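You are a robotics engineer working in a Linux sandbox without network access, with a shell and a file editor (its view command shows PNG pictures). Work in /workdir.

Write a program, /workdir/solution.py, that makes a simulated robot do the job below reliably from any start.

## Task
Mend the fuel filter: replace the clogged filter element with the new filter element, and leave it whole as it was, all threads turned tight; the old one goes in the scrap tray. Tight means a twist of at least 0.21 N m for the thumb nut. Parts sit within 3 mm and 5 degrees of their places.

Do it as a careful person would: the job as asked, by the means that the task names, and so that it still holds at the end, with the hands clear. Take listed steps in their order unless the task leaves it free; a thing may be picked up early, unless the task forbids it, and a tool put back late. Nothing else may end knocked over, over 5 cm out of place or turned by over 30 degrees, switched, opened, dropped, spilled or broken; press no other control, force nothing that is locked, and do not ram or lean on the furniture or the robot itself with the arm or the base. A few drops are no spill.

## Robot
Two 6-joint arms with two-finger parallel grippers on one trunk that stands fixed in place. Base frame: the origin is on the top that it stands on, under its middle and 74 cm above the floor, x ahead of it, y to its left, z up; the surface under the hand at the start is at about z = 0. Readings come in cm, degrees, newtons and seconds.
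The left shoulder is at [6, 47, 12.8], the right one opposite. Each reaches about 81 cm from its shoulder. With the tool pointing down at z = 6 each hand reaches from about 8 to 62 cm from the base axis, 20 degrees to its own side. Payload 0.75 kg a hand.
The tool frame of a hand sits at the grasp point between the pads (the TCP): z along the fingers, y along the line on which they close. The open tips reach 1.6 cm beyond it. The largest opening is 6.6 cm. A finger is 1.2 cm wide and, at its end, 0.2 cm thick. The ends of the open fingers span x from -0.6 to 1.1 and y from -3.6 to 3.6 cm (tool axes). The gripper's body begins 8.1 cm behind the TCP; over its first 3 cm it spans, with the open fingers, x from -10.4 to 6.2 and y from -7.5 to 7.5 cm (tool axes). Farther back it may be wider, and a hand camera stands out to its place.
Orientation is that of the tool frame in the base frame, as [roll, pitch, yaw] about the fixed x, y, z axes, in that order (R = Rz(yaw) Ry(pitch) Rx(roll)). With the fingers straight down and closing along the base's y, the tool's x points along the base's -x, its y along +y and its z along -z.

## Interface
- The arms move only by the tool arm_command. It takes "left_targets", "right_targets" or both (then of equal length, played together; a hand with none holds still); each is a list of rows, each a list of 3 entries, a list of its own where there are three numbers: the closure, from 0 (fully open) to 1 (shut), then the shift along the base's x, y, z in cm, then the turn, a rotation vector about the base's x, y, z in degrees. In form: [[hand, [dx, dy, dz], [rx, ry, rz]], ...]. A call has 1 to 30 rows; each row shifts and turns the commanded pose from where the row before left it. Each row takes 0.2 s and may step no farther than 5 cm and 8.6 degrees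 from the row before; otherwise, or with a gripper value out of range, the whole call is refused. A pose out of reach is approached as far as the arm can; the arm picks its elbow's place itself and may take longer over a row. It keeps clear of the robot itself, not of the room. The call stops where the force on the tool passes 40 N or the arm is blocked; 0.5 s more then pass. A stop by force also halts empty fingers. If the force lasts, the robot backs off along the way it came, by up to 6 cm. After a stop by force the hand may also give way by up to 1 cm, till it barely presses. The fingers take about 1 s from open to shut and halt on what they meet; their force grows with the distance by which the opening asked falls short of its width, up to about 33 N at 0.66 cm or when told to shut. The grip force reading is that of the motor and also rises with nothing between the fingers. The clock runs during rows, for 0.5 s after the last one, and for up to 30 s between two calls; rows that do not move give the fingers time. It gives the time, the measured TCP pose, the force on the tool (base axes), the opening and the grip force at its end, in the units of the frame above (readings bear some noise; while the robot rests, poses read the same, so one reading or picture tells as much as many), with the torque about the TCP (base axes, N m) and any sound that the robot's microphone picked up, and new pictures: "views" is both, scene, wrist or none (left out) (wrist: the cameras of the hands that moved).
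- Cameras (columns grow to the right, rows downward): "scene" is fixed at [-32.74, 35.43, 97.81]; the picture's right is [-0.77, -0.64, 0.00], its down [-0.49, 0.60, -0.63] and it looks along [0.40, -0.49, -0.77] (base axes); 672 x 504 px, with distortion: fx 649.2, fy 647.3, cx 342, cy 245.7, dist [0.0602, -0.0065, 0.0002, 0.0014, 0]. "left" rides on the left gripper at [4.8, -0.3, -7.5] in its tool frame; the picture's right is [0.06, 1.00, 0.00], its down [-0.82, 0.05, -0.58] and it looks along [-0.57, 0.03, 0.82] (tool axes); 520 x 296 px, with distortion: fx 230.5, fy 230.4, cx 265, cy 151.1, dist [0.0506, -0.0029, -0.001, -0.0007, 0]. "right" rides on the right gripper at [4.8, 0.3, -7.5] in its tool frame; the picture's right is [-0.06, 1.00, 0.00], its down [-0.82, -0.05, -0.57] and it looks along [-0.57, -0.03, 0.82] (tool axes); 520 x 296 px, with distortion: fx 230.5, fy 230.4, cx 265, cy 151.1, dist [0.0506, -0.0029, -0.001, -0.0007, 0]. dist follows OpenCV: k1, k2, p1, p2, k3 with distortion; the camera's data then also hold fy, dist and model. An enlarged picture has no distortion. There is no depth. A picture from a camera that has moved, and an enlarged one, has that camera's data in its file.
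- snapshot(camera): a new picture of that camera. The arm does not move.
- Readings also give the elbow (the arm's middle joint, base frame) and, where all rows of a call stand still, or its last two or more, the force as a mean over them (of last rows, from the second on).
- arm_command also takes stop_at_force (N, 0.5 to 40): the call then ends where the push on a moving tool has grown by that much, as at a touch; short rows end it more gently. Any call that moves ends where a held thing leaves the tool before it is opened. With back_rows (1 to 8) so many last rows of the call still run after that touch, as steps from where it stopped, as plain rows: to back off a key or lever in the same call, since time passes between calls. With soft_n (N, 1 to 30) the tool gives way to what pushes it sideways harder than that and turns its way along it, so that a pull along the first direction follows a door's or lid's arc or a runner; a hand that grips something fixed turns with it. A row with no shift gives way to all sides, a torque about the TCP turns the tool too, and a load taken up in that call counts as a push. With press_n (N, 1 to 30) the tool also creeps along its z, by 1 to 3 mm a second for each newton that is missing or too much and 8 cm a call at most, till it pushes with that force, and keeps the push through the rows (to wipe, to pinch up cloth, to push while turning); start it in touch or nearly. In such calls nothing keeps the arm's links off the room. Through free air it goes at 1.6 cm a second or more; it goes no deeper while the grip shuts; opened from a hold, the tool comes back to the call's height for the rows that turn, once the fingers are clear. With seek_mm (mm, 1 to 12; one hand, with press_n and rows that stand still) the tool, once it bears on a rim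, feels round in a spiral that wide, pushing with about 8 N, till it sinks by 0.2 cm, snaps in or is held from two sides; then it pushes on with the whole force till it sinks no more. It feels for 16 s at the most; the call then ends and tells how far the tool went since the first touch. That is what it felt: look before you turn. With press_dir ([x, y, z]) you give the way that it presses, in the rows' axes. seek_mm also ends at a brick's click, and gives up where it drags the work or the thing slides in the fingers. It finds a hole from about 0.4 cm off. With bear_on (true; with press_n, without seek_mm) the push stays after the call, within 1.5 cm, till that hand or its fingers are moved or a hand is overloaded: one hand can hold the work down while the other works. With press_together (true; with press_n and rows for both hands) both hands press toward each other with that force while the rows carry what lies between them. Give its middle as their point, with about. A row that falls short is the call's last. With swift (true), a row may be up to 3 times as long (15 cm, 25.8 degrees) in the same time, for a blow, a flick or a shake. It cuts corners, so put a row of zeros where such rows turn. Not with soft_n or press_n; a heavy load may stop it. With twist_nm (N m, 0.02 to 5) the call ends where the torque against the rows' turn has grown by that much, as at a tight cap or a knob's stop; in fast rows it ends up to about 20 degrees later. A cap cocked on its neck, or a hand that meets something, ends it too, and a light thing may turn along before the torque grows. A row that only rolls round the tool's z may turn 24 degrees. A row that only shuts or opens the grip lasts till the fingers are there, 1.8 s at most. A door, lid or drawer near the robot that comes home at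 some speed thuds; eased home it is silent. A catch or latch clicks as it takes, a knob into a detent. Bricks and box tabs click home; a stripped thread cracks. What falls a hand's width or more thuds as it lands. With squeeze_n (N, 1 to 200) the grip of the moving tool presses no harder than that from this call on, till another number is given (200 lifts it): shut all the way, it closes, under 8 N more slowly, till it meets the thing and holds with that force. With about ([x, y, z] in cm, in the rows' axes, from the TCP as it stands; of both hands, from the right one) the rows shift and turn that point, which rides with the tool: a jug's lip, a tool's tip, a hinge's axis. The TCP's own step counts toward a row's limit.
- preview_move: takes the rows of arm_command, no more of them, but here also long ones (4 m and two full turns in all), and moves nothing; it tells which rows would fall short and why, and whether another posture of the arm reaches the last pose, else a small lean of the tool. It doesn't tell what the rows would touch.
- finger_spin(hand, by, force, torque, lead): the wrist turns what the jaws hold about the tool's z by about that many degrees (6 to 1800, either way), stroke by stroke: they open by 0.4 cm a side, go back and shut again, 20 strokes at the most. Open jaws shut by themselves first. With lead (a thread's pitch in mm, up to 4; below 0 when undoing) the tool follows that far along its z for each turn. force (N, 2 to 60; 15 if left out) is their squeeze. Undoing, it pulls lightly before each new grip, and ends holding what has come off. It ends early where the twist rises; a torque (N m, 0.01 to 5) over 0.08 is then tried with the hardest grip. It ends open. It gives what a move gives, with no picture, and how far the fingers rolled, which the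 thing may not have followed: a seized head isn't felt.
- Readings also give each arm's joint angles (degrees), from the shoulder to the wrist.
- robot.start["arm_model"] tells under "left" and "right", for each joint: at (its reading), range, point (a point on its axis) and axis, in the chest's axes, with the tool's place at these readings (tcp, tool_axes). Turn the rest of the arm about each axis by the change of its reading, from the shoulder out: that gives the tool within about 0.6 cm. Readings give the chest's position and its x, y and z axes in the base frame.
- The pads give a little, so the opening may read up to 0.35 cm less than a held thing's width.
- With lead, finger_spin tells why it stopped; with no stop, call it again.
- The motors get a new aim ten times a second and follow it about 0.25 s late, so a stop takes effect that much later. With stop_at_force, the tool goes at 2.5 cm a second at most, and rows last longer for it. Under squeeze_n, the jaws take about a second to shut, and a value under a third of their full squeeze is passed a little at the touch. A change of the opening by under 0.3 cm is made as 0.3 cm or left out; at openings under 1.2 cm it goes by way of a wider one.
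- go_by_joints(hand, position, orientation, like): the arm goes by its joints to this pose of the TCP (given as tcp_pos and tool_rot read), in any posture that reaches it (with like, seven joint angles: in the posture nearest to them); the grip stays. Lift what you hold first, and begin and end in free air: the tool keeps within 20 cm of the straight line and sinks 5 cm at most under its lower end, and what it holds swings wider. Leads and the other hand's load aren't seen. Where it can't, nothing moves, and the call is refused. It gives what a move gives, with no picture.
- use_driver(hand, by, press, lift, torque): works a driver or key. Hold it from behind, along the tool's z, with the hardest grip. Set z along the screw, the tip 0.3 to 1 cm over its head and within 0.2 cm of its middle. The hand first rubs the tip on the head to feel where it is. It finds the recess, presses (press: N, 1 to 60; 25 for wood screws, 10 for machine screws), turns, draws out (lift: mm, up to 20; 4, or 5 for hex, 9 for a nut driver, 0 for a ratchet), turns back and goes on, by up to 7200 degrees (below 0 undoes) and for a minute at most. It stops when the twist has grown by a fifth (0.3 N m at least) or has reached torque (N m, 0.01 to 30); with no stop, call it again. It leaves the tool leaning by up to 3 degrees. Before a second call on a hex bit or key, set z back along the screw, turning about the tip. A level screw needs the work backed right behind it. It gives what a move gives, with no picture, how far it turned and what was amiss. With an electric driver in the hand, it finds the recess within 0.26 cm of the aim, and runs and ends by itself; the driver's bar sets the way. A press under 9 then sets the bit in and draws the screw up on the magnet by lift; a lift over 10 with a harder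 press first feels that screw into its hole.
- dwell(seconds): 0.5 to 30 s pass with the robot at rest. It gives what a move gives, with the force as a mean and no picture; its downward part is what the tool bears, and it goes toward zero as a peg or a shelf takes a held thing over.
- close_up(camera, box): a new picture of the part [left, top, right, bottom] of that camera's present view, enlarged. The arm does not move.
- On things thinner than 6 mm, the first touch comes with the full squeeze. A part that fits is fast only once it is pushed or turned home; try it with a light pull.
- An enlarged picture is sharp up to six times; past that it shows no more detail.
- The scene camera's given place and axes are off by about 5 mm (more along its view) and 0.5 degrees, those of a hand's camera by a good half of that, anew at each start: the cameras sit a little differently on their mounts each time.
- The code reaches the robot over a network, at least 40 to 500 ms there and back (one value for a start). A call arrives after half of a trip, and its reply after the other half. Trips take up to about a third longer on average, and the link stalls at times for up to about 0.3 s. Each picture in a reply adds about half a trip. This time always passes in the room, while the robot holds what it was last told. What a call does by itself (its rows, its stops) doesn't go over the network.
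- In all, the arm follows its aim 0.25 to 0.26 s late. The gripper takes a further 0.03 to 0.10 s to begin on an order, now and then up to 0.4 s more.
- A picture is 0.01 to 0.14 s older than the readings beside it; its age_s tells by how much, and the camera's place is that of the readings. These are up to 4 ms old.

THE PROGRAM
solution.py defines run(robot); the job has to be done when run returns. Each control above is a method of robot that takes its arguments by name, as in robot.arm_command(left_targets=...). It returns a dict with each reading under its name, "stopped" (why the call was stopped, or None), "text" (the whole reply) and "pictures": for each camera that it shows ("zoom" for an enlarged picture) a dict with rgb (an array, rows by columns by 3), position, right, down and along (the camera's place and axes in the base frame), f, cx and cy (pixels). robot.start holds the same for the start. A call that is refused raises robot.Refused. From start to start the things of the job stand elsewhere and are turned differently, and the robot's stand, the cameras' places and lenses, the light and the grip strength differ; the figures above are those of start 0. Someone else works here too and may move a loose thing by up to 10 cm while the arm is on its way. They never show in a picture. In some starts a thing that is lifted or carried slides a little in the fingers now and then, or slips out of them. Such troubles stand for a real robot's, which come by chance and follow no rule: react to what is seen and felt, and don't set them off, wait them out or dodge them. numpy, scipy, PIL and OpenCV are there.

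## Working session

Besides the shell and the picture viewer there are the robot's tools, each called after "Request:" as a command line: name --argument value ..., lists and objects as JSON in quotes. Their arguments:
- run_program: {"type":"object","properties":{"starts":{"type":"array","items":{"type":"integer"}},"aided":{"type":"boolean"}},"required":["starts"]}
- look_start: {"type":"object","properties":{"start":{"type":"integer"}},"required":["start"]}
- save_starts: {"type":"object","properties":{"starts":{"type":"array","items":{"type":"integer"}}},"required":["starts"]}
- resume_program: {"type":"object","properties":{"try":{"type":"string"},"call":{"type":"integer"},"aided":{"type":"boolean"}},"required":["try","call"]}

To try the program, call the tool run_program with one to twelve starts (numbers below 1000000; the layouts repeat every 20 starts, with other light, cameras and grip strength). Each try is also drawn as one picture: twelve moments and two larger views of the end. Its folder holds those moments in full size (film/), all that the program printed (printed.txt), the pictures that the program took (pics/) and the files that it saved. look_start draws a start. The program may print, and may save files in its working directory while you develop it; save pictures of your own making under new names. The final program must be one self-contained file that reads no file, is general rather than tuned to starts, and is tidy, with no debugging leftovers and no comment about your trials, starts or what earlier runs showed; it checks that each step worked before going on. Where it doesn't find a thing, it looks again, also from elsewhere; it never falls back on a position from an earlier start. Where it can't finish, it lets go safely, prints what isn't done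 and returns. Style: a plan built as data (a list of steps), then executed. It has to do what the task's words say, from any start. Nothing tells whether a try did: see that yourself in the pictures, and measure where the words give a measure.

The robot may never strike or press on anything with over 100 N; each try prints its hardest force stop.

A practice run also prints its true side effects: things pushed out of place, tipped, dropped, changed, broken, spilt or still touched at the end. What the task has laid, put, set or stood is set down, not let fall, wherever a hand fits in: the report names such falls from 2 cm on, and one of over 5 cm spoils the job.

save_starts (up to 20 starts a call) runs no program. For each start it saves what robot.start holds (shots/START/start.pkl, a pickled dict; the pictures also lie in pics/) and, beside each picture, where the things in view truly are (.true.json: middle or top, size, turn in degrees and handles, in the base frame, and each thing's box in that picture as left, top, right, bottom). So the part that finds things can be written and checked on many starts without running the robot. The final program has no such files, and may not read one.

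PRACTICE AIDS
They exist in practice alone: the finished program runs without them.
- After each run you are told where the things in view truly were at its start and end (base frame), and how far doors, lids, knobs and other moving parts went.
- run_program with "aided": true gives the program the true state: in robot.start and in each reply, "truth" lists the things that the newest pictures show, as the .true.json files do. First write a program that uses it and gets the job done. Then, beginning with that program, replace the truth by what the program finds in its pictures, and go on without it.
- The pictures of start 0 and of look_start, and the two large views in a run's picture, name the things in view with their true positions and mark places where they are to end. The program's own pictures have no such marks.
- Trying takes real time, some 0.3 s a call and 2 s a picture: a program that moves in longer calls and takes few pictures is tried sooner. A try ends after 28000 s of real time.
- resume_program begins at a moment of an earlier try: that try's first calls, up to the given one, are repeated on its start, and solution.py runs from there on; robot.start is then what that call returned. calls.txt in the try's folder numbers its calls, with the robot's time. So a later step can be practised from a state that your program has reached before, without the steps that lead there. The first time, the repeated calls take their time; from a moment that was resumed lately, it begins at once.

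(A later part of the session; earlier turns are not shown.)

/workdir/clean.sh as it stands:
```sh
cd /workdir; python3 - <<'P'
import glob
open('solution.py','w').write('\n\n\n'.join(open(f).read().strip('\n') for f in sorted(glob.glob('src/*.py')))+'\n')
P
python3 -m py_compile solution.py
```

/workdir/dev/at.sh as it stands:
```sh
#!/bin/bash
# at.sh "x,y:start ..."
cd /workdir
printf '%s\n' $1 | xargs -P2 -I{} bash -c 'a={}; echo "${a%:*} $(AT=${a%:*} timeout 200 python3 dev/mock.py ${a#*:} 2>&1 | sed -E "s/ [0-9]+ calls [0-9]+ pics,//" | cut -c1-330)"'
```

```bash
cd /workdir && cat src/50_bench.py src/65_nut.py
```

```text
# ---------------------------------------------------------------- the things of the job

ON_FILTER, LOOSE, IN_HAND, LOST = range(4)
STUD_TOP, PLATE_TOP, TRAY_FLOOR = 13.9, 0.62, 0.4
TRAY_HALF = np.array([7.3, 6.3])
CRUISE = 10.0  # nothing passes over the table lower than this
BOARD, WALL = 14.0, 39.0  # this far behind the filter, the instruction board or the wall may be met
PINCH = 1.2  # where the pads bear, along the tool's z

# hold is the part's pose in the tool frame, and tilt the angle between the hand and the part's axis.
Grip = namedtuple("Grip", "hold width tilt")


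def grips(height, width, tilts, aside=0.0):
    """The ways to pinch a part at a height. A slanting fingertip is drawn back, so that it reaches no deeper."""
    return [Grip(inv(hand_pose((0, aside, height + 0.38 * np.sin(np.radians(2 * abs(tilt)))), 0, tilt) @
                     shift(z=-PINCH)), width, tilt) for tilt in tilts]


class Part:
    """A loose part. Its pose is that of its foot, which rests at the height seat when on the filter.

    leans are the angles at which it can rest on the table, and perches the heights at which the filter can catch it.
    """

    def __init__(self, name, shape, pieces, seat, leans, perches, grips):
        self.name, self.shape, self.pieces, self.seat = name, shape, pieces, seat
        self.leans, self.perches, self.grips = leans, perches, grips
        self.state, self.pose, self.reversible = ON_FILTER, None, 180 not in leans
        self.play = 1.3 if shape is NUT else 0.5  # how far over its seat it is still on the filter
        self.centre = shift(z=shape.height / 2)
        self.upright = next(grip for grip in grips if grip.tilt == 0)

    def bulk(self, margin=0.0):
        radius, height = self.shape.radius + margin, self.shape.height + margin
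        return np.vstack([drum(radius, -margin, height), drum(radius / 2, -margin, height)])

    def middle(self, pose):
        return (pose @ self.centre)[:3, 3]

    def pivot(self, pose):
        """The base's axes at the part's middle, in the part's frame."""
        return inv(pose) @ shift(*self.middle(pose))

    def alike(self, pose, yaws):
        """Poses in which the part looks the same: end for end, or spun about its axis, to these yaws if it stands."""
        axis = pose[:3, 2]
        if abs(axis[2]) > 0.85:
            ways = [heading(yaw) for yaw in yaws]
        else:
            ways = [side * UP + slope * np.cross(axis, UP) for side in (1, -1) for slope in (0, 0.25, -0.25, 0.5, -0.5)]
        return np.array([frame(np.c_[np.cross(y, z), y, z], self.middle(pose)) @ inv(self.centre)
                         for z in ([axis, -axis] if self.reversible else [axis]) for y in unit(np.cross(z, ways))])

    def postures(self, lean, step):
        """The part at rest at this lean, its middle over the origin, turned round in steps."""
        pose = turn(y=lean) @ inv(self.centre)
        radii, heights = self.shape.corners.T
        pose = shift(z=-apply(pose, np.c_[radii, 0 * radii, heights])[:, 2].min()) @ pose
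        return [turn(z=yaw) @ pose for yaw in range(0, 180 if self.reversible else 360, step if lean % 180 else 360)]

    def rests(self, step):
        return [pose for lean in self.leans for pose in self.postures(lean, step)]


def make_parts():
    slants = range(-70, 71, 10)
    by_wall = [grip for side in (1, -1) for grip in grips(1.2, 0.4, (-160, -150, -140, 140, 150, 160, 180), 3.5 * side)]
    by_faces = [Grip(shift(z=PINCH) @ turn(x=side) @ turn(z=90) @ shift(z=-0.9), 1.75, 90) for side in (90, -90)]
    parts = {"nut": Part("thumb nut", NUT, NUT_PIECES, 12.6, (0, 90, 180), (13.2, 10.8),
                         grips(1.05, 3.1, range(-170, 181, 10)) + by_faces),
             "cover": Part("cover", COVER, COVER_PIECES, 6.8, (0, 90, 139.4, 180), (6.8, 10.3),
                           grips(4.75, 3.1, slants) + by_wall),
             "old": Part("clogged element", OLD_ELEMENT, OLD_PIECES, 1.8, (0, 90), (1.8, 7.45),
                         grips(6.8, 5.3, range(-90, 91, 10))),
             "new": Part("new element", NEW_ELEMENT, NEW_PIECES, 1.8, (0, 90), (1.8, 7.45),
                         grips(6.8, 5.3, range(-90, 91, 10)))}
    parts["new"].state = LOST
    return parts


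TRAY_WALL = Part("tray's wall", Lathe((0, 3.5, None), (0.3, 3.5, None), (0.3, 0, None)), [], 0, [0], [],
                 grips(2.7, 0.2, range(-40, 41, 20)))


class Bench:
    """What is known of the table and of the things on it. The scene camera's gaze tells its front from its back."""

    def __init__(self, gaze):
        self.table, self.parts = Table(), make_parts()
        self.rear = -1 if gaze[0] < -0.1 else 1
        self.filter, self.tray, self.tray_home = None, None, None
        self.fixtures = [(0.0, 0.0, 4.5, 8.0)]

    def fitted(self, but=None):
        """The filter as it stands: its shapes, each at its height."""
        return [(PLATE, 0), (BOWL, 0)] + [(part.shape, part.seat) for part in self.parts.values()
                                          if part.state == ON_FILTER and part is not but]

    def pieces(self):
        """The coloured pieces of all that is known, a little enlarged."""
        pieces = [(drum(radius + 1, 0, height) + (x, y, 0), BLACK) for x, y, radius, height in self.fixtures]
        pieces += [(apply(self.filter, points), colour) for points, colour in
                   ((block(6.8, 5.3, 0, 0.6), BLACK), (drum(4.1, 0, 7.5), BLACK), (block(7.2, 1.1, 2, 4.5), YELLOW))]
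        for part in self.parts.values():
            if part.state in (ON_FILTER, LOOSE):
                pose = part.pose if part.state == LOOSE else self.filter @ shift(z=part.seat)
                pieces += [(apply(pose, part.bulk(0.5)), colour) for _, colour in part.pieces]
        return pieces

    def behind(self, points):
        """How far points lie behind the filter."""
        return self.rear * (np.asarray(points)[..., 0] - self.filter[0, 3])

    def on_filter(self, place):
        return apart(place, self.filter) < 4.5 and place[2, 3] > 1.5

    def in_tray(self, point, margin=0.0):
        return self.tray is not None and (abs(apply(inv(self.tray), point)[:2]) < TRAY_HALF - margin).all()

    def floor(self, point):
        """The height of what lies under a point."""
        on_plate = (abs(apply(inv(self.filter), point)[:2]) < PLATE.HALF).all()
        return PLATE_TOP if on_plate else TRAY_FLOOR if self.in_tray(point) else 0.0

    def obstacles(self, but=None, with_filter=True):
        """Upright cylinders round all that is known: x, y, radius, height."""
        rows = list(self.fixtures)
        if self.filter is not None and with_filter:
            rows += [(*self.filter[:2, 3], *size) for size in ((3.9, 10.9), (1.7, 14.4))]
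            rows += [(*apply(self.filter, (x, 0, 0))[:2], 1.0, 4.5) for x in (-6, -4.5, 4.5, 6)]
        if self.tray is not None:
            wall = np.array([(a, b) for side in (1, -1) for along in np.linspace(-1, 1, 11)
                             for a, b in ((side, along), (along, side))]) * TRAY_HALF
            rows += [(*apply(self.tray, (x, y, 0))[:2], 0.5, 3.5) for x, y in wall]
        for part in self.parts.values():
            if part.state == LOOSE and part is not but:
                points = apply(part.pose, part.bulk())
                middle = points.mean(0)[:2]
                rows.append((*middle, norm(points[:, :2] - middle, axis=1).max(), points[:, 2].max()))
        return np.array(rows)

    def rise(self, points):
        """How far the points must rise to pass over everything, the board that leans behind the filter too."""
        rows, floors = self.obstacles(), np.full(len(points), CRUISE)
        if self.filter is not None:
            floors = np.clip(1.6 * (self.behind(points) - 5), CRUISE, 28)
        near = norm(points[:, None, :2] - rows[:, :2], axis=2) < rows[:, 2] + 1.5
        return max(0.0, (np.maximum(np.where(near, rows[:, 3] + 1.5, 0).max(1), floors) - points[:, 2]).max())

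    def risk(self, points):
        """How deep the points may be in unknown things, taken to slope up from the bare table's border."""
        return max(0.0, (1.5 * (2 - self.table.room(points)) - points[:, 2]).max())

    def free_spots(self, count=40, spacing=3.0):
        """Places to set a part down at: on bare table and near the filter, the best first."""
        points, rows, spots = self.table.grid[::3, ::3].reshape(-1, 3), self.obstacles(), []
        room = np.minimum(self.table.room(points),
                          (norm(points[:, None, :2] - rows[:, :2], axis=2) - rows[:, 2] - 1).min(1))
        room = np.minimum(room, norm(points[:, :2] - (-6, 0), axis=1) - 11)
        cost = norm(points - self.filter[:3, 3], axis=1) - 4 * np.minimum(room, 7.5)
        for point in points[room > 4.5][np.argsort(cost[room > 4.5])]:
            if len(spots) < count and not self.in_tray(point) and all(norm(point - spot) > spacing for spot in spots):
                spots.append(point)
        return [shift(*spot) for spot in spots]


def clearance(points, cylinders):
    """The least distance of the points from upright cylinders; below 0 inside one."""
    beside = norm(points[:, None, :2] - cylinders[:, :2], axis=2) - cylinders[:, 2]
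    return np.maximum(beside, points[:, 2:] - cylinders[:, 3]).min()


def past_pole(points):
    """How far ahead the points must move to keep clear of the robot's pole, which leans back from the origin."""
    fronts = 2.7 - 0.37 * np.maximum(points[:, 2], 7) + np.sqrt(np.maximum(4.5 ** 2 - points[:, 1] ** 2, 0))
    return max(0.0, np.where(abs(points[:, 1]) < 4.5, fronts - points[:, 0], 0).max())


# ---------------------------------------------------------------- the thread

PITCH = 0.125
STROKE = 145.0  # the wrist rolls this far to either side
TIGHT = 0.33  # N m, with a margin over the 0.21 asked
MOST_STROKES = 16


class Thread:
    """The thumb nut on its stud, and the hand that turns it."""

    def __init__(self, hand, nut):
        self.hand, self.arm, self.nut = hand, hand.arm, nut
        self.turned = 0.0  # how many degrees the nut is off its seat
        self.length = None  # at how many degrees it came off
        self.free = []  # torque readings with the nut running free

    def twist(self):
        """The torque against turning home."""
        return self.arm.value("moment")[2]

    def regrip(self, roll):
        """Open, wind the wrist back to roll, centre the hand and shut."""
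        self.arm.grip(self.nut.upright.width + 1.8)
        self.hand.check(self.arm.roll(roll - self.arm.rolled()))
        place = self.hand.filter[:3, 3] + (0, 0, self.nut.seat + PITCH * np.clip(self.turned, 0, 2400) / 360)
        self.hand.settle(shift(*place) @ turn(z=yaw_of(self.arm.pose())) @ inv(self.nut.upright.hold), 0.1)
        self.hand.shut_on(self.nut, self.nut.upright)

    def comes_off(self):
        """Pull lightly at the nut. If the thread holds it, the hand goes back."""
        aim, height = self.arm.aim, self.arm.pose()[2, 3]
        self.hand.check(self.arm.play([shift(z=z) @ aim for z in (0.4, 0.8, 1.2, 1.3, 1.3)]))
        if self.arm.pose()[2, 3] - height > 0.55 and self.arm.value("width") > self.nut.upright.width - 0.35:
            return True
        self.hand.check(self.arm.play([aim] * 2))
        return False

    def undo(self):
        """Unscrew the nut and lift it off."""
        self.hand.approach(self.nut, self.nut.upright, rolls=[0])
        for _ in range(MOST_STROKES):
            self.regrip(STROKE)
            self.hand.check(self.arm.roll(-30, 5) and self.arm.roll(30 - 2 * STROKE))
            self.turned += 2 * STROKE
            if self.turned > 1200 and self.comes_off():
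                self.turned = self.length = self.length or self.turned
                self.hand.lift(self.nut, self.nut.upright)
                return
        raise Trouble("the thumb nut does not come off")

    def start(self):
        """Set the held nut on the stud and turn it until the thread has taken it."""
        hand, entry = self.hand, 1.0
        for _ in range(3):
            target = hand.offer(hand.filter @ shift(z=STUD_TOP - 0.5), entry, rolls=[-STROKE])
            skew = inv(hand.grip.hold) @ hand.hold
            if lean(skew) > 7 or norm(apply(skew, (0, 0, 1))[:2]) > 0.35:
                hand.grip = hand.grip._replace(tilt=None)
                raise Trouble("the thumb nut sits askew in the fingers")
            hand.insert(target, entry, 0.3)
            ran = self.arm.roll(2 * STROKE, 12, twist_nm=0.2)
            hand.check(True)
            self.free = [self.twist()]
            if not ran or not self.comes_off():
                self.nut.state, hand.part, self.turned = ON_FILTER, None, self.length - 2 * STROKE
                if not ran:
                    raise Trouble("the thumb nut binds on the thread")
                return
        raise Trouble("the thread does not take the thumb nut")

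    def do_up(self):
        """Run the nut down, at first in whole strokes, then in short steps until it is tight."""
        while self.turned > 2 * STROKE + 450:
            self.regrip(-STROKE)
            ran = self.arm.roll(2 * STROKE, twist_nm=0.15)
            self.turned = self.turned - 2 * STROKE if ran else 0.0
            self.free += [self.twist()] * ran
        for _ in range(MOST_STROKES):
            self.regrip(-STROKE)
            self.turned, twist = self.turned - 2 * STROKE, 0.0
            while self.arm.rolled() < STROKE or (twist > 0.1 and self.arm.rolled() < STROKE + 20):
                self.hand.check(self.arm.roll(2 if twist > 0.1 else 8, 4.1, rest=2))
                twist = self.twist() - np.median(self.free)
                if twist > TIGHT:
                    return
                if twist < 0.1:
                    self.free.append(self.twist())
        raise Trouble("the thumb nut does not get tight")
```

```bash
cd /workdir && cat src/60_hand.py
```

```text
# ---------------------------------------------------------------- hands

TOUCH = 5.0  # N
EASY, STRETCHED = 2.5, 0.9  # the reach that an arm keeps in hand: as a rule, and over a part as a last resort
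Stance = namedtuple("Stance", "effort pose")


def standoff(part, hold):
    """The step back along the tool's z that frees the open fingers from a part."""
    return shift(z=apply(hold, part.bulk())[:, 2].min() - 3.2)


class Hand:
    """An arm with its camera, and what it holds."""

    def __init__(self, link, side, bench):
        self.bench, self.arm = bench, Arm(link, side)
        self.camera = Camera(link, self.arm)
        self.filter = None  # the filter's pose as this hand has measured it
        self.part, self.grip, self.hold = None, None, None
        bench.fixtures.append((*self.arm.shoulder[:2], 8.0, 14.0))

    # ---- moving

    def check(self, through):
        """Raise if the hand has lost what it held, or was stopped."""
        if self.part and (self.arm.emptied or self.arm.value("width") < self.grip.width - 1):
            raise Trouble(f"the {self.release(LOST).name} slipped out of the fingers")
        if not through:
            raise Trouble(f"the {self.arm.side} arm was stopped")

    def move(self, goal, pace=1.0):
        self.check(self.arm.follow(straight([self.arm.pose(), goal], pace)))

    def settle(self, goal, within=0.05):
        """Creep to a goal close by, in free air."""
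        for _ in range(5):
            error = change(goal, self.arm.pose())
            if norm(error[:2]) < within and abs(error[2]) < 3 * within and norm(error[3:]) < 8 * within:
                return
            self.move(goal, 0.5)
            self.arm.learn()

    def bulk(self):
        return np.vstack([HAND, apply(self.hold, self.part.bulk()) if self.part else FINGER])

    def raised(self, pose):
        """The pose, lifted until the hand and its load pass over everything."""
        return shift(z=self.bench.rise(apply(pose, self.bulk()))) @ pose

    def travel(self, goal):
        """Go to a goal by way of a safe height, and round the pole."""
        start = self.arm.pose()
        first, last = (pose if self.arm.solve(self.raised(pose)) is None else self.raised(pose)
                       for pose in (start, goal))
        way = self.arm.between(first, last)
        for _ in range(2):
            needs = [(past_pole(points), self.bench.rise(points)) for points in (apply(p, self.bulk()) for p in way)]
            way = [self.arm.swung(pose, *need) for pose, need in zip(way, maximum_filter1d(needs, 3, axis=0))]
        self.check(self.arm.follow(straight([start, first], 1.2) + straight([first, *way[1:-1], last], 2.6) +
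                                   straight([last, goal], 1.2) + [goal]))
        for allowed in (1.2, 2.5):
            if norm(change(goal, self.arm.pose()) / (1, 1, 1, 2, 2, 2)) < allowed:
                return
            self.check(self.arm.trim())
            if apart(goal, self.arm.pose()) < 4:
                self.move(goal)
        raise Trouble(f"the {self.arm.side} arm did not get to {goal[:3, 3].round(1)}")

    def park(self):
        goal = hand_pose((*(self.arm.shoulder[:2] + (22, 0)), 32), 0)
        if apart(self.arm.pose(), goal) > 6 or self.arm.pose()[2, 3] < 28:
            self.travel(goal)

    def advance(self, goal, way=-UP, beyond=0.0):
        """Go in small steps along way to goal and on by beyond, until the tool bears on something.

        Returns how far short of the goal it was held up, or None.
        """
        def short():
            return (goal - self.arm.pose())[:3, 3] @ way

        pushes, length = [], short() + beyond
        for left in np.linspace(length, 0, int(abs(length) / 0.4) + 2)[1:]:
            self.check(self.arm.follow([shift(*(beyond - left) * way) @ goal]))
            pushes.append(-self.arm.value("contact_force") @ way)
            if pushes[-1] - np.median(pushes[-6:-1] or pushes) > TOUCH:
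                return short()
            self.arm.learn()
        return short() if short() > 0.7 else None

    # ---- choosing poses

    def reaches(self, pose, spare=EASY):
        points = apply(pose, HAND)
        if self.arm.spare(pose) < spare or past_pole(points) or self.bench.behind(points).max() > WALL:
            return False
        joints = self.arm.solve(pose)
        return joints is not None and self.arm.leeway(joints) > 8

    def vantage(self, target, back=9.0, above=18.0, roll=0.0):
        """A pose from which the camera looks down on a point, tilted no more than the reach calls for; or None."""
        for share in (1, 0.5, 0):
            for tilt in (0, 10, 20, 30, 40):
                pose = self.raised(shift(*target) @ turn(z=self.arm.facing(target)) @ turn(y=-tilt) @
                                   turn(z=-share * roll) @ hand_pose((-back, 0, above), 0))
                if self.reaches(pose):
                    return pose
        return None

    def alike(self, part, place, rolls=range(-135, 136, 15)):
        """The poses of a part at a place, spun about its axis by these rolls of the wrist."""
        return part.alike(place, self.arm.facing(place[:3, 3]) - np.array(rolls))

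    def stance(self, part, poses, hold):
        """The handiest tool pose that holds a part so in one of these poses, which are all alike; or None."""
        tools = poses @ inv(hold)
        heights = tools[:, 2, :3] @ HAND.T + tools[:, 2, 3:]
        tools = tools[(tools[:, 2, 2] < -0.47) & (heights[:, :len(PALM)].min(1) > 1.2) & (heights.min(1) > 0.2)]
        tools = [tool for tool in tools if self.arm.spare(tool) > EASY]
        if not tools:
            return None
        facing, on_filter, options = self.arm.facing(poses[0, :3, 3]), self.bench.on_filter(poses[0]), []
        obstacles = self.bench.obstacles(part, not on_filter)
        for tool in tools:
            tilt, roll, points = 180 - lean(tool), abs(wrap(facing - yaw_of(tool))), apply(tool, HAND)
            gap = clearance(points, obstacles)
            if gap > -0.5:
                risk = 4 * max(0, 1.5 - gap) + 40 * max(0, -gap) + (0 if on_filter else self.bench.risk(points))
                options.append(Stance(tilt / 10 + (tilt / 25) ** 2 + roll / 40 + risk, tool))
        for spare, (effort, tool) in product((EASY, STRETCHED), sorted(options, key=lambda option: option.effort)):
            lift = self.bench.rise(apply(tool, np.vstack([HAND, apply(hold, part.bulk())])))
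            way = tool, shift(z=lift) @ tool, tool @ standoff(part, hold) @ shift(z=-2)
            if all(self.reaches(pose, spare) for pose in way):
                return Stance(effort + 12 * (EASY - spare), tool)
        return None

    # ---- looking

    def watch(self, target, *args, **kwargs):
        """Go to a vantage over a point."""
        pose = self.vantage(target, *args, **kwargs)
        if pose is None:
            raise Trouble(f"the {self.arm.side} hand cannot look at {np.round(target)}")
        self.travel(pose)

    def look(self, points=None):
        """A picture, enlarged on the points if any are given, without what the hand holds."""
        view = self.camera.look() if points is None else self.camera.look_at(points)
        if self.part:
            view.blank(apply(self.arm.pose() @ self.hold, self.part.bulk(0.3)))
        return view

    def calibrate(self):
        """Measure the arm's errors and the filter's place, by looking at the filter from several sides."""
        guess, model = self.bench.filter, self.bench.fitted()
        self.arm.grip(OPEN_WIDTH)
        self.watch((guess @ PIVOT)[:3, 3], 9, 17)
        view = self.look()
        tries = [fit(view, model, guess @ turn(z=yaw), (2, 2, 1, 5, 5, 8), PIVOT, search=5, reach=0.8)
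                 for yaw in range(-90, 90, 12)]
        found = max(tries, key=lambda found: found.support * found.count)
        if found.support < 0.45:
            raise Trouble("the filter is not where it seemed to be")
        calibration = Calibration(self.arm, shift(*guess[:3, 3]) @ turn(z=yaw_of(found.pose)))
        calibration.add_filter(view, found)
        for back, above, roll in ((7, 14, 0), (3, 10, 70), (3, 10, -70), (0, 8, 0)):
            self.watch((calibration.filter @ PIVOT)[:3, 3], back, above, roll)
            view = self.look(around(calibration.filter, 6.5, 0, 15))
            found = fit(view, model, calibration.filter, (0.8, 0.8, 0.8, 3, 3, 4), PIVOT, search=1.5, reach=0.5)
            if found.support < 0.45:
                raise Trouble("the filter could not be measured")
            calibration.add_filter(view, found)
            if not roll:
                view = self.camera.look_at(around(self.arm.pose(), 4.5, 0, 1.6), fingers=True)
                found = fit(view, [(finger_edges(self.arm.value("width")), 0)], self.arm.pose(),
                            (0.3, 0.3, 0.3, 0.4, 0.4, 0.4), shift(), search=0.5, reach=0.3)
                if found.support > 0.4:
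                    calibration.add_fingers(view, found)
        self.filter = self.bench.filter = calibration.filter

    def hiders(self, part):
        """The shapes that may hide some of a part, each with its pose."""
        return [(shape, self.filter @ shift(z=z)) for shape, z in self.bench.fitted(but=part)]

    def inspect(self, part, near):
        """Look from three sides for a part near a point, on the filter if the point is. True if it is there."""
        part.state, perched, views = LOST, self.bench.on_filter(shift(*near)), []
        for roll in (80, 0, -80):
            self.watch(near, roll=roll)
            views.append(self.look(apply(shift(*near) @ inv(part.centre), part.bulk(4.5 if perched else 4))))
        if perched:
            guesses = [self.filter @ shift(z=z) for z in part.perches]
        else:
            seen = [match for view in views for match in matches(view, part.pieces, part.rests(45),
                                                                 self.bench.pieces(), near[:2] - 3.3, near[:2] + 3.2)]
            middles = [part.middle(match.pose) for match in distinct(seen)[:2]]
            guesses = [shift(*middle[:2], self.bench.floor(middle)) @ posture
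                       for middle in middles for posture in part.rests(20)]
        found = [judge(views, part, guess, perched, self.hiders(part)) for guess in guesses]
        best = max(found, key=lambda match: match.score, default=Match(0, None))
        if best.score > 0.4:
            off_seat = inv(self.filter @ shift(z=part.seat)) @ best.pose
            on_stud = norm(off_seat[:2, 3]) < 0.7 and -0.5 < off_seat[2, 3] < part.play and lean(off_seat) < 12
            part.state, part.pose = ON_FILTER if on_stud else LOOSE, best.pose
        return best.score > 0.4

    def measure(self, part, doubt):
        """Correct the pose of a part that rests within doubt cm of where it is thought to be. True if it does."""
        view = self.look(apply(part.pose, part.bulk(doubt + 0.7)))
        tries = [fit(view, [(part.shape, 0)], part.pose, (doubt, doubt, 0.2, 1.5, 1.5, 5), part.pivot(part.pose),
                     search=search, others=self.hiders(part)) for search in (doubt / 3, doubt)]
        found = max(tries, key=lambda found: found.support)
        if found.support > 0.38:
            swung = turn(z=change(part.pose, found.pose)[5])
            part.pose = shift(*part.middle(found.pose)) @ swung @ shift(*-part.middle(part.pose)) @ part.pose
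        return found.support > 0.38

    def measure_hold(self):
        """Look how the part sits in the fingers."""
        part, tool = self.part, self.arm.pose()
        view, pads = self.camera.look_at(apply(tool @ self.hold, part.bulk(1.0))), inv(self.hold) @ shift(z=PINCH)
        tries = {swung: fit(view, [(part.shape, 0)], tool @ self.hold @ pads @ turn(y=swung) @ inv(pads),
                            (0.4, 0.1, 0.4, 1.0, 5, 1.0), pads, search=1.0) for swung in (0, -12, 12)}
        found = tries[max(tries, key=lambda swung: tries[swung].support - 0.1 * bool(swung))]
        if found.support > 0.4:
            self.hold = inv(tool) @ found.pose

    def seated(self, part):
        """Look whether a part sits on the filter as it should."""
        top = shift(z=part.shape.height)
        for roll in (0, 60):
            self.watch((self.filter @ PIVOT)[:3, 3], 5, 11, roll)
            view, rest = self.look(around(self.filter, 6, 0, 15)), self.bench.fitted(but=part)
            whole = fit(view, rest, self.filter, (0.3, 0.3, 0.2, 0.4, 0.4, 1), PIVOT, search=0.5,
                        others=[(part.shape, self.filter @ shift(z=part.seat))]).pose
            seat = whole @ shift(z=part.seat)
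            found = fit(view, [(part.shape, 0)], seat, (0.1, 0.1, 0.6, 2, 2, 0.1), top,
                        others=[(shape, whole @ shift(z=z)) for shape, z in rest])
            error = inv(seat @ top) @ found.pose @ top
            if found.support > 0.35 and norm(error[:3, 3]) < 0.3 and lean(error) < 5:
                return True
        return False

    # ---- taking and putting

    def approach(self, part, grip, **choice):
        """Bring the open fingers round a part."""
        self.arm.grip(OPEN_WIDTH)
        if part.state == ON_FILTER:
            part.pose = self.filter @ shift(z=part.seat)
        stance = self.stance(part, self.alike(part, part.pose, **choice), grip.hold)
        if stance is None:
            raise Trouble(f"the {self.arm.side} hand cannot get at the {part.name}")
        part.pose, back = stance.pose @ grip.hold, standoff(part, grip.hold)

        def aim(doubt):
            if part.state == LOOSE and not self.measure(part, doubt):
                part.state = LOST
                raise Trouble(f"the {part.name} is not where it was")
            return part.pose @ inv(grip.hold)

        self.travel(stance.pose @ back @ shift(z=-2))
        self.check(self.arm.trim())
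        goal = aim(2.5)
        self.move(goal @ back)
        self.settle(goal @ back, 0.1)
        goal = aim(0.8)
        short = self.advance(goal, goal[:3, 2])
        if short is None:
            self.settle(aim(0.6))
        elif short < 0.6:
            self.move(goal @ shift(z=-short - 0.2))
        else:
            tips = apply(self.arm.pose(), [(0, side * 3.4, 1.6) for side in (1, -1)])
            self.bench.fixtures += [(x, y, 0.45, z + 0.5) for x, y, z in tips]
            self.move(goal @ back)
            part.state = LOST
            raise Trouble(f"the fingers met something on their way to the {part.name}")

    def shut_on(self, part, grip):
        if abs(self.arm.grip(0) - grip.width) > 0.45:
            self.arm.grip(OPEN_WIDTH)
            part.state = LOST
            raise Trouble(f"the fingers did not close on the {part.name} as they should")

    def lift(self, part, grip):
        """Lift the part that the fingers are shut on."""
        self.part, self.grip, self.hold, part.state = part, grip, grip.hold, IN_HAND
        self.move(self.raised(self.arm.pose()), 0.5)

    def take(self, part, grip):
        self.approach(part, grip)
        self.shut_on(part, grip)
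        self.lift(part, grip)

    def offer(self, place, entry, **choice):
        """Bring the held part to entry cm over a place. Returns the tool pose that puts it there."""
        stance = self.stance(self.part, self.alike(self.part, place, **choice), self.grip.hold)
        if stance is None:
            raise Trouble(f"the {self.arm.side} hand cannot bring the {self.part.name} to its place")
        target = stance.pose @ self.grip.hold
        self.travel(shift(z=entry + 1.2) @ target @ inv(self.hold))
        self.check(self.arm.trim())
        self.measure_hold()
        self.settle(shift(z=entry) @ target @ inv(self.hold))
        return target

    def insert(self, target, entry, depth):
        """Lower the held part along the stud until it bears within depth of its target; try aside where it catches."""
        for aside in [(0, 0)] + [size * heading(angle)[:2] for size in (0.17, 0.32) for angle in range(0, 360, 72)]:
            goal = shift(*aside) @ target @ inv(self.hold)
            self.settle(shift(z=entry) @ goal)
            height = self.advance(goal, beyond=1.5)
            if height is not None and height < depth:
                return
            self.move(shift(z=entry + 0.5) @ goal, 0.5)
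            self.measure_hold()
        raise Trouble(f"the {self.part.name} does not go onto the stud")

    def set_down(self, place):
        """Set the held part down at a place."""
        part = self.part
        target = self.offer(place, 4.5 if self.bench.in_tray(place[:3, 3]) else 2.0)
        height = self.advance(target @ inv(self.hold), beyond=1.5)
        if height is not None and height > 0.9:
            self.bench.table.strike_out(place)
            raise Trouble(f"something is in the way where the {part.name} should go")
        self.let_go(LOST if height is None else LOOSE)
        part.pose = shift(*(part.middle(part.pose) - part.middle(target))[:2]) @ target

    def release(self, state):
        """Open the fingers. Returns the part that they held."""
        part, self.part = self.part, None
        part.state, part.pose = state, self.arm.pose() @ self.hold
        self.arm.grip(OPEN_WIDTH)
        return part

    def let_go(self, state):
        """Stop pushing, open the fingers and draw them back from the part."""
        self.arm.relax()
        self.move(self.arm.pose() @ standoff(self.release(state), self.hold), 0.6)

    def tray_ways(self, goal):
        """The ways to slide the tray to a goal by one of its walls: a stance at each end."""
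        walls = [shift(*TRAY_HALF * heading(yaw)[:2]) @ turn(z=yaw + side) @ shift(along)
                 for yaw, side, along in product(range(0, 360, 90), (90, -90), (0, 4, -4))]
        ways = [[self.stance(TRAY_WALL, np.array([place @ wall]), grip.hold) for place in (self.bench.tray, goal)]
                for wall, grip in product(walls, TRAY_WALL.grips)]
        return [way for way in ways if all(way)]

    def slide(self, start, end):
        """Pinch a thin wall at one tool pose, and let go of it at another."""
        back = shift(z=-6)
        self.arm.grip(4.5)
        self.travel(start @ back)
        if self.advance(start, start[:3, 2]) is None:
            self.arm.grip(0)
            self.move(end, 0.5)
            self.arm.relax()
            self.arm.grip(3.0)
        self.move(self.arm.pose() @ back)
        self.arm.grip(OPEN_WIDTH)


def judge(views, part, guess, perched, hiders):
    """Fit a guess at a part's pose to each view. It scores by the edges in the best two, and by how they agree."""
    freedom, search = ((2, 2, 0.05, 8, 8, 1), 3.5) if perched else ((2, 2, 0.05, 2, 2, 15), 2.0)
    fits = [(fit(view, [(part.shape, 0)], guess, freedom, part.pivot(guess), search, 0.6, hiders), view.eye)
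            for view in views]
    fits = sorted(fits, key=lambda pair: -pair[0].support * min(pair[0].count, 30))[:2]
    pose, eyes = fits[0][0].pose, [eye for _, eye in fits]
    across = [np.eye(3) - np.outer(ray, ray) for ray in (unit(part.middle(found.pose) - eye) for found, eye in fits)]
    middle = np.linalg.solve(sum(across) + 1e-3 * np.eye(3),
                             sum(a @ eye for a, eye in zip(across, eyes)) + 1e-3 * part.middle(pose))
    gap, rise = 2 * norm(across[0] @ (middle - eyes[0])), middle[2] - part.middle(guess)[2]
    support = np.mean([found.support for found, _ in fits])
    score = support / (1 + (gap / 1.2) ** 2 + (rise / (2.5 if perched else 1.2)) ** 2)
    return Match(score, shift(*middle - part.middle(pose) - (not perched) * rise * UP) @ pose)
```

```bash
cd /workdir && dev/at.sh "13,5:19 27,5:1 12,-10:0"
```

```text
27,5 1 763s leaflet 9.0 pole 0.0 cpu 11 call calr (15,16) l0 (14,2) l0 (30,28) r20 l0 l0
13,5 19 783s leaflet 9.0 pole 0.0 cpu 12 call calr (26,15) l0 (0,18) r10 (10,-18) l0 l0 l0
12,-10 0 714s leaflet 9.0 pole 0.0 cpu 10 calr (0,-21) r0 (26,-20) r20 (15,10) r0 r0 r0
```

```bash
cd /workdir && ./clean.sh && awk 'length>120' solution.py | wc -l && wc -l solution.py && python3 -m pyflakes solution.py 2>&1 | head; cp solution.py dev/clean_046.py
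```

```text
0
1864 solution.py
python3.13: No module named pyflakes
```

Request:
run_program --starts '[226,2000,2001,2002,2003,2004,2005,2006,2007,2008,2009,2010]'

```text
start 226: the program ran to its end; ended at 878 s after 515 calls; force stops 0; side effects: none; picture: runs/046_start226/film.png
truly, at the start (base frame, cm): new filter element middle [26.2, -13.5, 4.1], turned 47.0 degrees; filter cover middle [27.0, 5.0, 9.7], turned -90.0 degrees; thumb nut middle [27.0, 5.0, 13.5], turned -90.0 degrees; scrap top [30.0, 26.0, 0.4], turned -90.0 degrees; scrap tray middle [30.0, 26.0, 1.8], turned -90.0 degrees; leaflet middle [54.5, 0.1, 13.3], turned -82.0 degrees; valve pack middle [29.4, 41.0, 1.1], turned 180.0 degrees; ball bearing middle [3.4, 9.0, 0.7], turned -97.0 degrees
truly, at the end (base frame, cm): filter cover middle [27.0, 5.0, 9.7], turned -95.0 degrees; thumb nut middle [27.0, 5.0, 13.5], turned 58.0 degrees; clogged filter element middle [29.8, 27.1, 4.5], turned -67.0 degrees; scrap top [30.0, 26.0, 0.4], turned -90.0 degrees; valve pack middle [29.4, 41.0, 1.1], turned 180.0 degrees; scrap tray middle [30.0, 26.0, 1.8], turned -90.0 degrees; duct tape middle [59.0, -50.0, 2.4], turned -30.0 degrees
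put the new element in: the new element is not where it was
Done: the filter is whole and tight with the new element, and the old one is in the scrap tray.

start 2000: the program ran to its end; ended at 778 s after 490 calls; force stops 0; side effects: none; picture: runs/046_start2000/film.png
truly, at the start (base frame, cm): new filter element middle [12.9, -23.5, 4.1], turned -125.0 degrees; filter cover middle [12.0, -10.0, 9.7], turned -90.0 degrees; thumb nut middle [12.0, -10.0, 13.5], turned -90.0 degrees; scrap top [15.0, 11.0, 0.4], turned -90.0 degrees; leaflet middle [40.3, -6.0, 13.3], turned -72.0 degrees; duct tape middle [44.0, -65.0, 2.4], turned -30.0 degrees; valve pack middle [14.4, 26.0, 1.1], turned 180.0 degrees
truly, at the end (base frame, cm): filter cover middle [11.9, -10.0, 9.7], turned -89.0 degrees; thumb nut middle [12.0, -10.0, 13.5], turned 63.0 degrees; clogged filter element middle [14.9, 9.2, 4.5], turned -120.0 degrees; duct tape middle [44.0, -65.0, 2.4], turned -30.0 degrees; valve pack middle [14.4, 26.0, 1.1], turned 180.0 degrees
put the cover on: the cover is not where it was
Done: the filter is whole and tight with the new element, and the old one is in the scrap tray.

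start 2001: the program ran to its end; ended at 802 s after 483 calls; force stops 0; side effects: none; picture: runs/046_start2001/film.png
truly, at the start (base frame, cm): new filter element middle [37.2, -13.5, 4.1], turned -56.0 degrees; filter cover middle [27.0, 5.0, 9.7], turned -90.0 degrees; thumb nut middle [27.0, 5.0, 13.5], turned -90.0 degrees; scrap top [30.0, 26.0, 0.4], turned -90.0 degrees; scrap tray middle [30.0, 26.0, 1.8], turned -90.0 degrees; valve pack middle [29.4, 41.0, 1.1], turned 180.0 degrees; duct tape middle [59.0, -50.0, 2.4], turned -30.0 degrees; leaflet middle [59.1, -1.5, 13.3], turned -94.0 degrees; ball bearing middle [3.4, 9.0, 0.7], turned -97.0 degrees
truly, at the end (base frame, cm): filter cover middle [26.9, 5.0, 9.7], turned -97.0 degrees; thumb nut middle [27.0, 5.0, 13.5], turned 53.0 degrees; clogged filter element middle [30.6, 24.0, 4.5], turned -115.0 degrees; scrap top [30.0, 26.0, 0.4], turned -90.0 degrees; valve pack middle [29.4, 41.0, 1.1], turned 180.0 degrees; scrap tray middle [30.0, 26.0, 1.8], turned -90.0 degrees; duct tape middle [59.0, -50.0, 2.4], turned -30.0 degrees
Done: the filter is whole and tight with the new element, and the old one is in the scrap tray.

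start 2002: the program ran to its end; ended at 953 s after 555 calls; force stops 0; side effects: none; picture: runs/046_start2002/film.png
truly, at the start (base frame, cm): new filter element middle [30.6, -14.7, 4.1], turned -28.0 degrees; filter cover middle [27.0, 5.0, 9.7], turned -90.0 degrees; thumb nut middle [27.0, 5.0, 13.5], turned -90.0 degrees; scrap top [30.0, 26.0, 0.4], turned -90.0 degrees; scrap tray middle [30.0, 26.0, 1.8], turned -90.0 degrees; valve pack middle [29.4, 41.0, 1.1], turned 180.0 degrees; leaflet middle [54.0, 9.1, 13.3], turned -86.0 degrees; ball bearing middle [3.4, 9.0, 0.7], turned -97.0 degrees
truly, at the end (base frame, cm): filter cover middle [27.0, 5.1, 9.7], turned -97.0 degrees; thumb nut middle [27.0, 5.0, 13.5], turned -128.0 degrees; clogged filter element middle [29.6, 27.0, 4.5], turned -66.0 degrees; valve pack middle [29.4, 41.0, 1.1], turned 180.0 degrees; scrap tray middle [30.1, 26.0, 1.8], turned -90.0 degrees; duct tape middle [59.0, -50.0, 2.4], turned -30.0 degrees
Done: the filter is whole and tight with the new element, and the old one is in the scrap tray.

start 2003: the program ran to its end; ended at 882 s after 453 calls; force stops 0; side effects: none; picture: runs/046_start2003/film.png
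truly, at the start (base frame, cm): new filter element middle [12.7, -10.9, 4.1], turned 139.0 degrees; filter cover middle [27.0, -15.0, 9.7], turned -90.0 degrees; thumb nut middle [27.0, -15.0, 13.5], turned -90.0 degrees; scrap top [30.0, 6.0, 0.4], turned -90.0 degrees; leaflet middle [45.0, -26.3, 13.3], turned -92.0 degrees; valve pack middle [29.4, 21.0, 1.1], turned 180.0 degrees
truly, at the end (base frame, cm): filter cover middle [27.0, -15.1, 9.7], turned -82.0 degrees; thumb nut middle [27.0, -15.0, 13.5], turned -94.0 degrees; clogged filter element middle [30.7, 6.0, 4.5], turned -66.0 degrees; scrap top [30.0, 6.0, 0.4], turned -90.0 degrees; leaflet middle [45.0, -26.3, 13.3], turned -92.0 degrees; valve pack middle [29.4, 21.0, 1.1], turned 180.0 degrees
start the thumb nut on its thread: the thumb nut is not where it was
Done: the filter is whole and tight with the new element, and the old one is in the scrap tray.

start 2004: the program ran to its end; ended at 796 s after 548 calls; force stops 0; side effects: none; picture: runs/046_start2004/film.png
truly, at the start (base frame, cm): new filter element middle [19.2, -10.4, 4.1], turned -13.0 degrees; filter cover middle [27.0, 5.0, 9.7], turned -90.0 degrees; thumb nut middle [27.0, 5.0, 13.5], turned -90.0 degrees; scrap top [30.0, 26.0, 0.4], turned -90.0 degrees; leaflet middle [50.0, -3.0, 13.3], turned -92.0 degrees; scrap tray middle [30.0, 26.0, 1.8], turned -90.0 degrees; valve pack middle [29.4, 41.0, 1.1], turned 180.0 degrees; ball bearing middle [3.4, 9.0, 0.7], turned -97.0 degrees
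truly, at the end (base frame, cm): filter cover middle [26.9, 5.0, 9.7], turned -89.0 degrees; thumb nut middle [27.0, 5.0, 13.5], turned 57.0 degrees; clogged filter element middle [29.4, 27.1, 4.5], turned -67.0 degrees; valve pack middle [29.4, 41.0, 1.1], turned 180.0 degrees; scrap tray middle [30.0, 26.0, 1.8], turned -90.0 degrees; duct tape middle [59.0, -50.0, 2.4], turned -30.0 degrees
put the new element in: the new element is not where it was
Done: the filter is whole and tight with the new element, and the old one is in the scrap tray.

start 2005: the program ran to its end; ended at 829 s after 485 calls; force stops 0; side effects: none; picture: runs/046_start2005/film.png
truly, at the start (base frame, cm): new filter element middle [7.7, -24.8, 4.1], turned -128.0 degrees; filter cover middle [17.0, -15.0, 9.7], turned -90.0 degrees; thumb nut middle [17.0, -15.0, 13.5], turned -90.0 degrees; scrap top [20.0, 6.0, 0.4], turned -90.0 degrees; leaflet middle [42.8, -26.3, 13.3], turned -101.0 degrees; valve pack middle [19.4, 21.0, 1.1], turned 180.0 degrees
truly, at the end (base frame, cm): filter cover middle [17.0, -15.0, 9.7], turned -85.0 degrees; thumb nut middle [17.0, -15.0, 13.5], turned 68.0 degrees; clogged filter element middle [19.9, 4.5, 4.5], turned -88.0 degrees; scrap top [20.0, 6.1, 0.4], turned -90.0 degrees; leaflet middle [42.8, -26.3, 13.3], turned -101.0 degrees; valve pack middle [19.4, 21.0, 1.1], turned 180.0 degrees; duct tape middle [49.0, -70.0, 2.4], turned -30.0 degrees
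Done: the filter is whole and tight with the new element, and the old one is in the scrap tray.

start 2006: the program ran to its end; ended at 1120 s after 576 calls; force stops 0; side effects: none; picture: runs/046_start2006/film.png
truly, at the start (base frame, cm): new filter element middle [26.2, -13.5, 4.1], turned 47.0 degrees; filter cover middle [27.0, 5.0, 9.7], turned -90.0 degrees; thumb nut middle [27.0, 5.0, 13.5], turned -90.0 degrees; scrap top [30.0, 26.0, 0.4], turned -90.0 degrees; scrap tray middle [30.0, 26.0, 1.8], turned -90.0 degrees; leaflet middle [54.5, 0.1, 13.3], turned -82.0 degrees; valve pack middle [29.4, 41.0, 1.1], turned 180.0 degrees; ball bearing middle [3.4, 9.0, 0.7], turned -97.0 degrees
truly, at the end (base frame, cm): filter cover middle [27.0, 5.0, 9.7], turned -97.0 degrees; thumb nut middle [27.0, 5.0, 13.5], turned -91.0 degrees; clogged filter element middle [29.7, 27.0, 4.5], turned -67.0 degrees; scrap top [30.0, 26.0, 0.4], turned -90.0 degrees; valve pack middle [29.4, 41.0, 1.1], turned 180.0 degrees; scrap tray middle [30.0, 26.0, 1.8], turned -90.0 degrees; duct tape middle [59.0, -50.0, 2.4], turned -30.0 degrees
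unscrew the thumb nut: the left arm was stopped
start the thumb nut on its thread: the thumb nut sits askew in the fingers
Done: the filter is whole and tight with the new element, and the old one is in the scrap tray.

start 2007: the program ran to its end; ended at 742 s after 521 calls; force stops 0; side effects: none; picture: runs/046_start2007/film.png
truly, at the start (base frame, cm): new filter element middle [14.3, -24.4, 4.1], turned -136.0 degrees; filter cover middle [12.0, -10.0, 9.7], turned -90.0 degrees; thumb nut middle [12.0, -10.0, 13.5], turned -90.0 degrees; scrap top [15.0, 11.0, 0.4], turned -90.0 degrees; leaflet middle [41.5, -21.7, 13.3], turned -77.0 degrees; valve pack middle [14.4, 26.0, 1.1], turned 180.0 degrees
truly, at the end (base frame, cm): filter cover middle [12.1, -9.9, 9.7], turned -85.0 degrees; thumb nut middle [12.0, -10.0, 13.5], turned 52.0 degrees; clogged filter element middle [14.9, 10.6, 4.5], turned -88.0 degrees; scrap top [15.0, 11.0, 0.4], turned -90.0 degrees; leaflet middle [41.5, -21.7, 13.3], turned -77.0 degrees; duct tape middle [44.0, -65.0, 2.4], turned -30.0 degrees; valve pack middle [14.4, 26.0, 1.1], turned 180.0 degrees
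Done: the filter is whole and tight with the new element, and the old one is in the scrap tray.

start 2008: the program ran to its end; ended at 991 s after 639 calls; force stops 0; side effects: none; picture: runs/046_start2008/film.png
truly, at the start (base frame, cm): new filter element middle [21.5, -24.3, 4.1], turned 32.0 degrees; filter cover middle [12.0, -10.0, 9.7], turned -90.0 degrees; thumb nut middle [12.0, -10.0, 13.5], turned -90.0 degrees; scrap top [15.0, 11.0, 0.4], turned -90.0 degrees; leaflet middle [40.4, -16.1, 13.3], turned -90.0 degrees; duct tape middle [44.0, -65.0, 2.4], turned -30.0 degrees; valve pack middle [14.4, 26.0, 1.1], turned 180.0 degrees
truly, at the end (base frame, cm): filter cover middle [11.9, -9.9, 9.7], turned -98.0 degrees; thumb nut middle [12.0, -10.0, 13.5], turned 60.0 degrees; clogged filter element middle [15.0, 9.4, 4.5], turned -90.0 degrees; scrap top [15.0, 11.0, 0.4], turned -90.0 degrees; duct tape middle [44.0, -65.0, 2.4], turned -30.0 degrees; valve pack middle [14.4, 26.0, 1.1], turned 180.0 degrees; leaflet middle [40.4, -16.1, 13.3], turned -90.0 degrees
set the cover aside: the cover slipped out of the fingers
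set the cover aside: the cover slipped out of the fingers
put the cover on: the cover slipped out of the fingers
Done: the filter is whole and tight with the new element, and the old one is in the scrap tray.

start 2009: the program ran to its end; ended at 756 s after 472 calls; force stops 0; side effects: none; picture: runs/046_start2009/film.png
truly, at the start (base frame, cm): new filter element middle [16.3, -24.6, 4.1], turned 92.0 degrees; filter cover middle [27.0, -15.0, 9.7], turned -90.0 degrees; thumb nut middle [27.0, -15.0, 13.5], turned -90.0 degrees; scrap top [30.0, 6.0, 0.4], turned -90.0 degrees; valve pack middle [29.4, 21.0, 1.1], turned 180.0 degrees; duct tape middle [59.0, -70.0, 2.4], turned -30.0 degrees; leaflet middle [53.7, -14.4, 13.3], turned -93.0 degrees
truly, at the end (base frame, cm): filter cover middle [27.0, -15.0, 9.7], turned -87.0 degrees; thumb nut middle [27.0, -15.0, 13.5], turned 54.0 degrees; clogged filter element middle [30.3, 4.4, 4.5], turned -68.0 degrees; scrap top [30.0, 6.0, 0.4], turned -90.0 degrees; valve pack middle [29.4, 21.0, 1.1], turned 180.0 degrees
Done: the filter is whole and tight with the new element, and the old one is in the scrap tray.

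start 2010: the program ran to its end; ended at 881 s after 505 calls; force stops 0; side effects: none; picture: runs/046_start2010/film.png
truly, at the start (base frame, cm): new filter element middle [28.4, -13.1, 4.1], turned 99.0 degrees; filter cover middle [27.0, 5.0, 9.7], turned -90.0 degrees; thumb nut middle [27.0, 5.0, 13.5], turned -90.0 degrees; scrap top [30.0, 26.0, 0.4], turned -90.0 degrees; scrap tray middle [30.0, 26.0, 1.8], turned -90.0 degrees; valve pack middle [29.4, 41.0, 1.1], turned 180.0 degrees; leaflet middle [58.3, 1.5, 13.3], turned -95.0 degrees; ball bearing middle [3.4, 9.0, 0.7], turned -97.0 degrees
truly, at the end (base frame, cm): filter cover middle [27.0, 5.1, 9.7], turned -96.0 degrees; thumb nut middle [27.0, 5.0, 13.5], turned 52.0 degrees; clogged filter element middle [29.4, 27.3, 4.5], turned -66.0 degrees; valve pack middle [29.4, 41.0, 1.1], turned 180.0 degrees; scrap tray middle [30.0, 26.0, 1.8], turned -90.0 degrees; duct tape middle [59.0, -50.0, 2.4], turned -30.0 degrees
Done: the filter is whole and tight with the new element, and the old one is in the scrap tray.
```

View /workdir/runs/046_start2006/film.png

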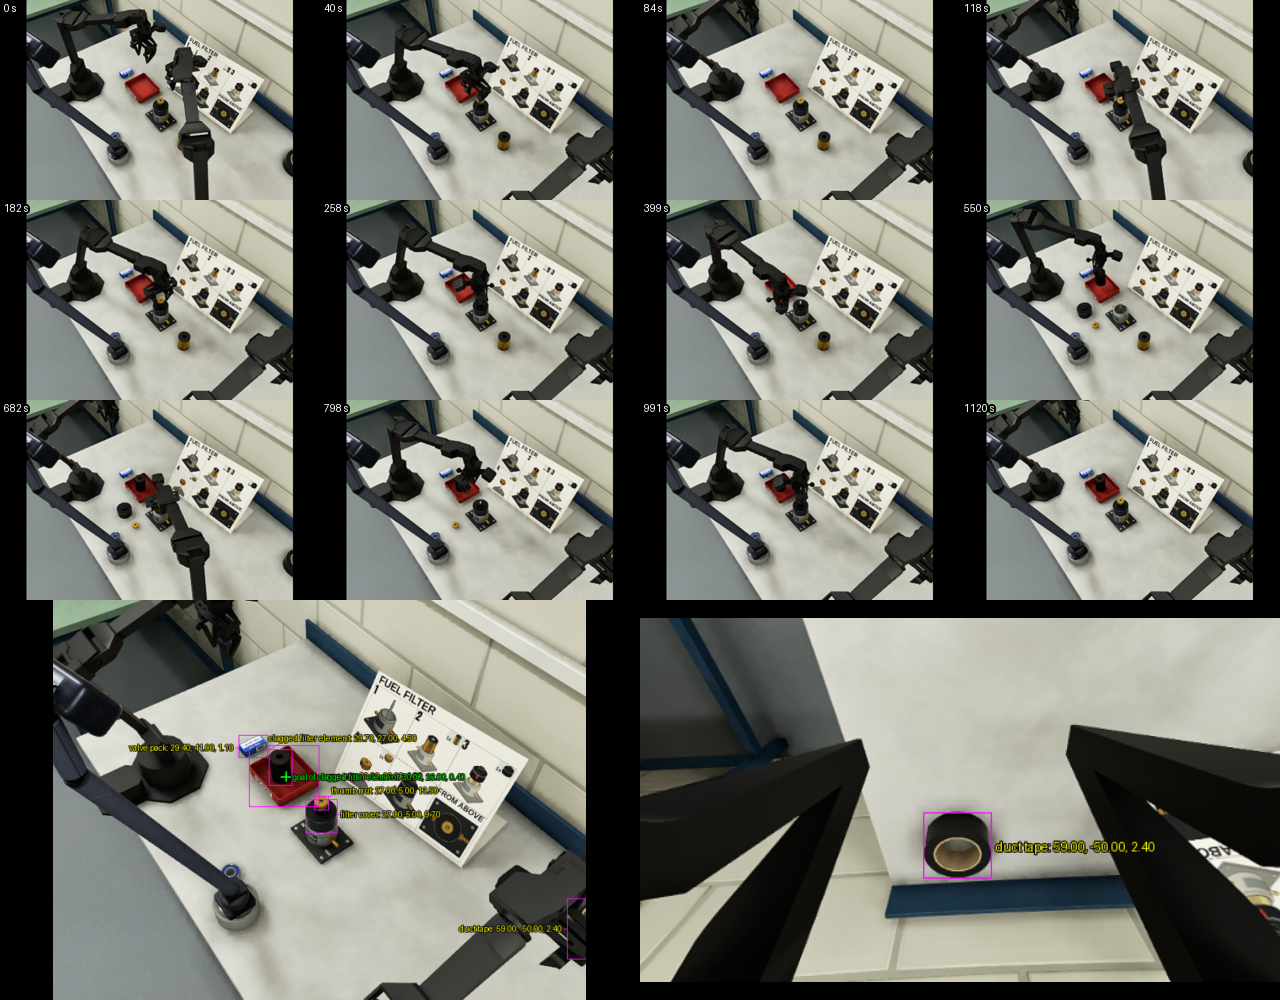

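```bash
cd /workdir && ls runs/046_start2006 && grep -n -i -E "stop|block" runs/046_start2006/calls.txt | cut -c1-260 | head -20; sed -n 1,5p runs/046_start2006/calls.txt | cut -c1-200
```

```text
calls.txt
film
film.png
pics
printed.txt
solution.py
1 4.8 s arm_command
2 11.0 s arm_command
3 11.5 s snapshot
4 17.1 s arm_command
5 23.1 s arm_command
```

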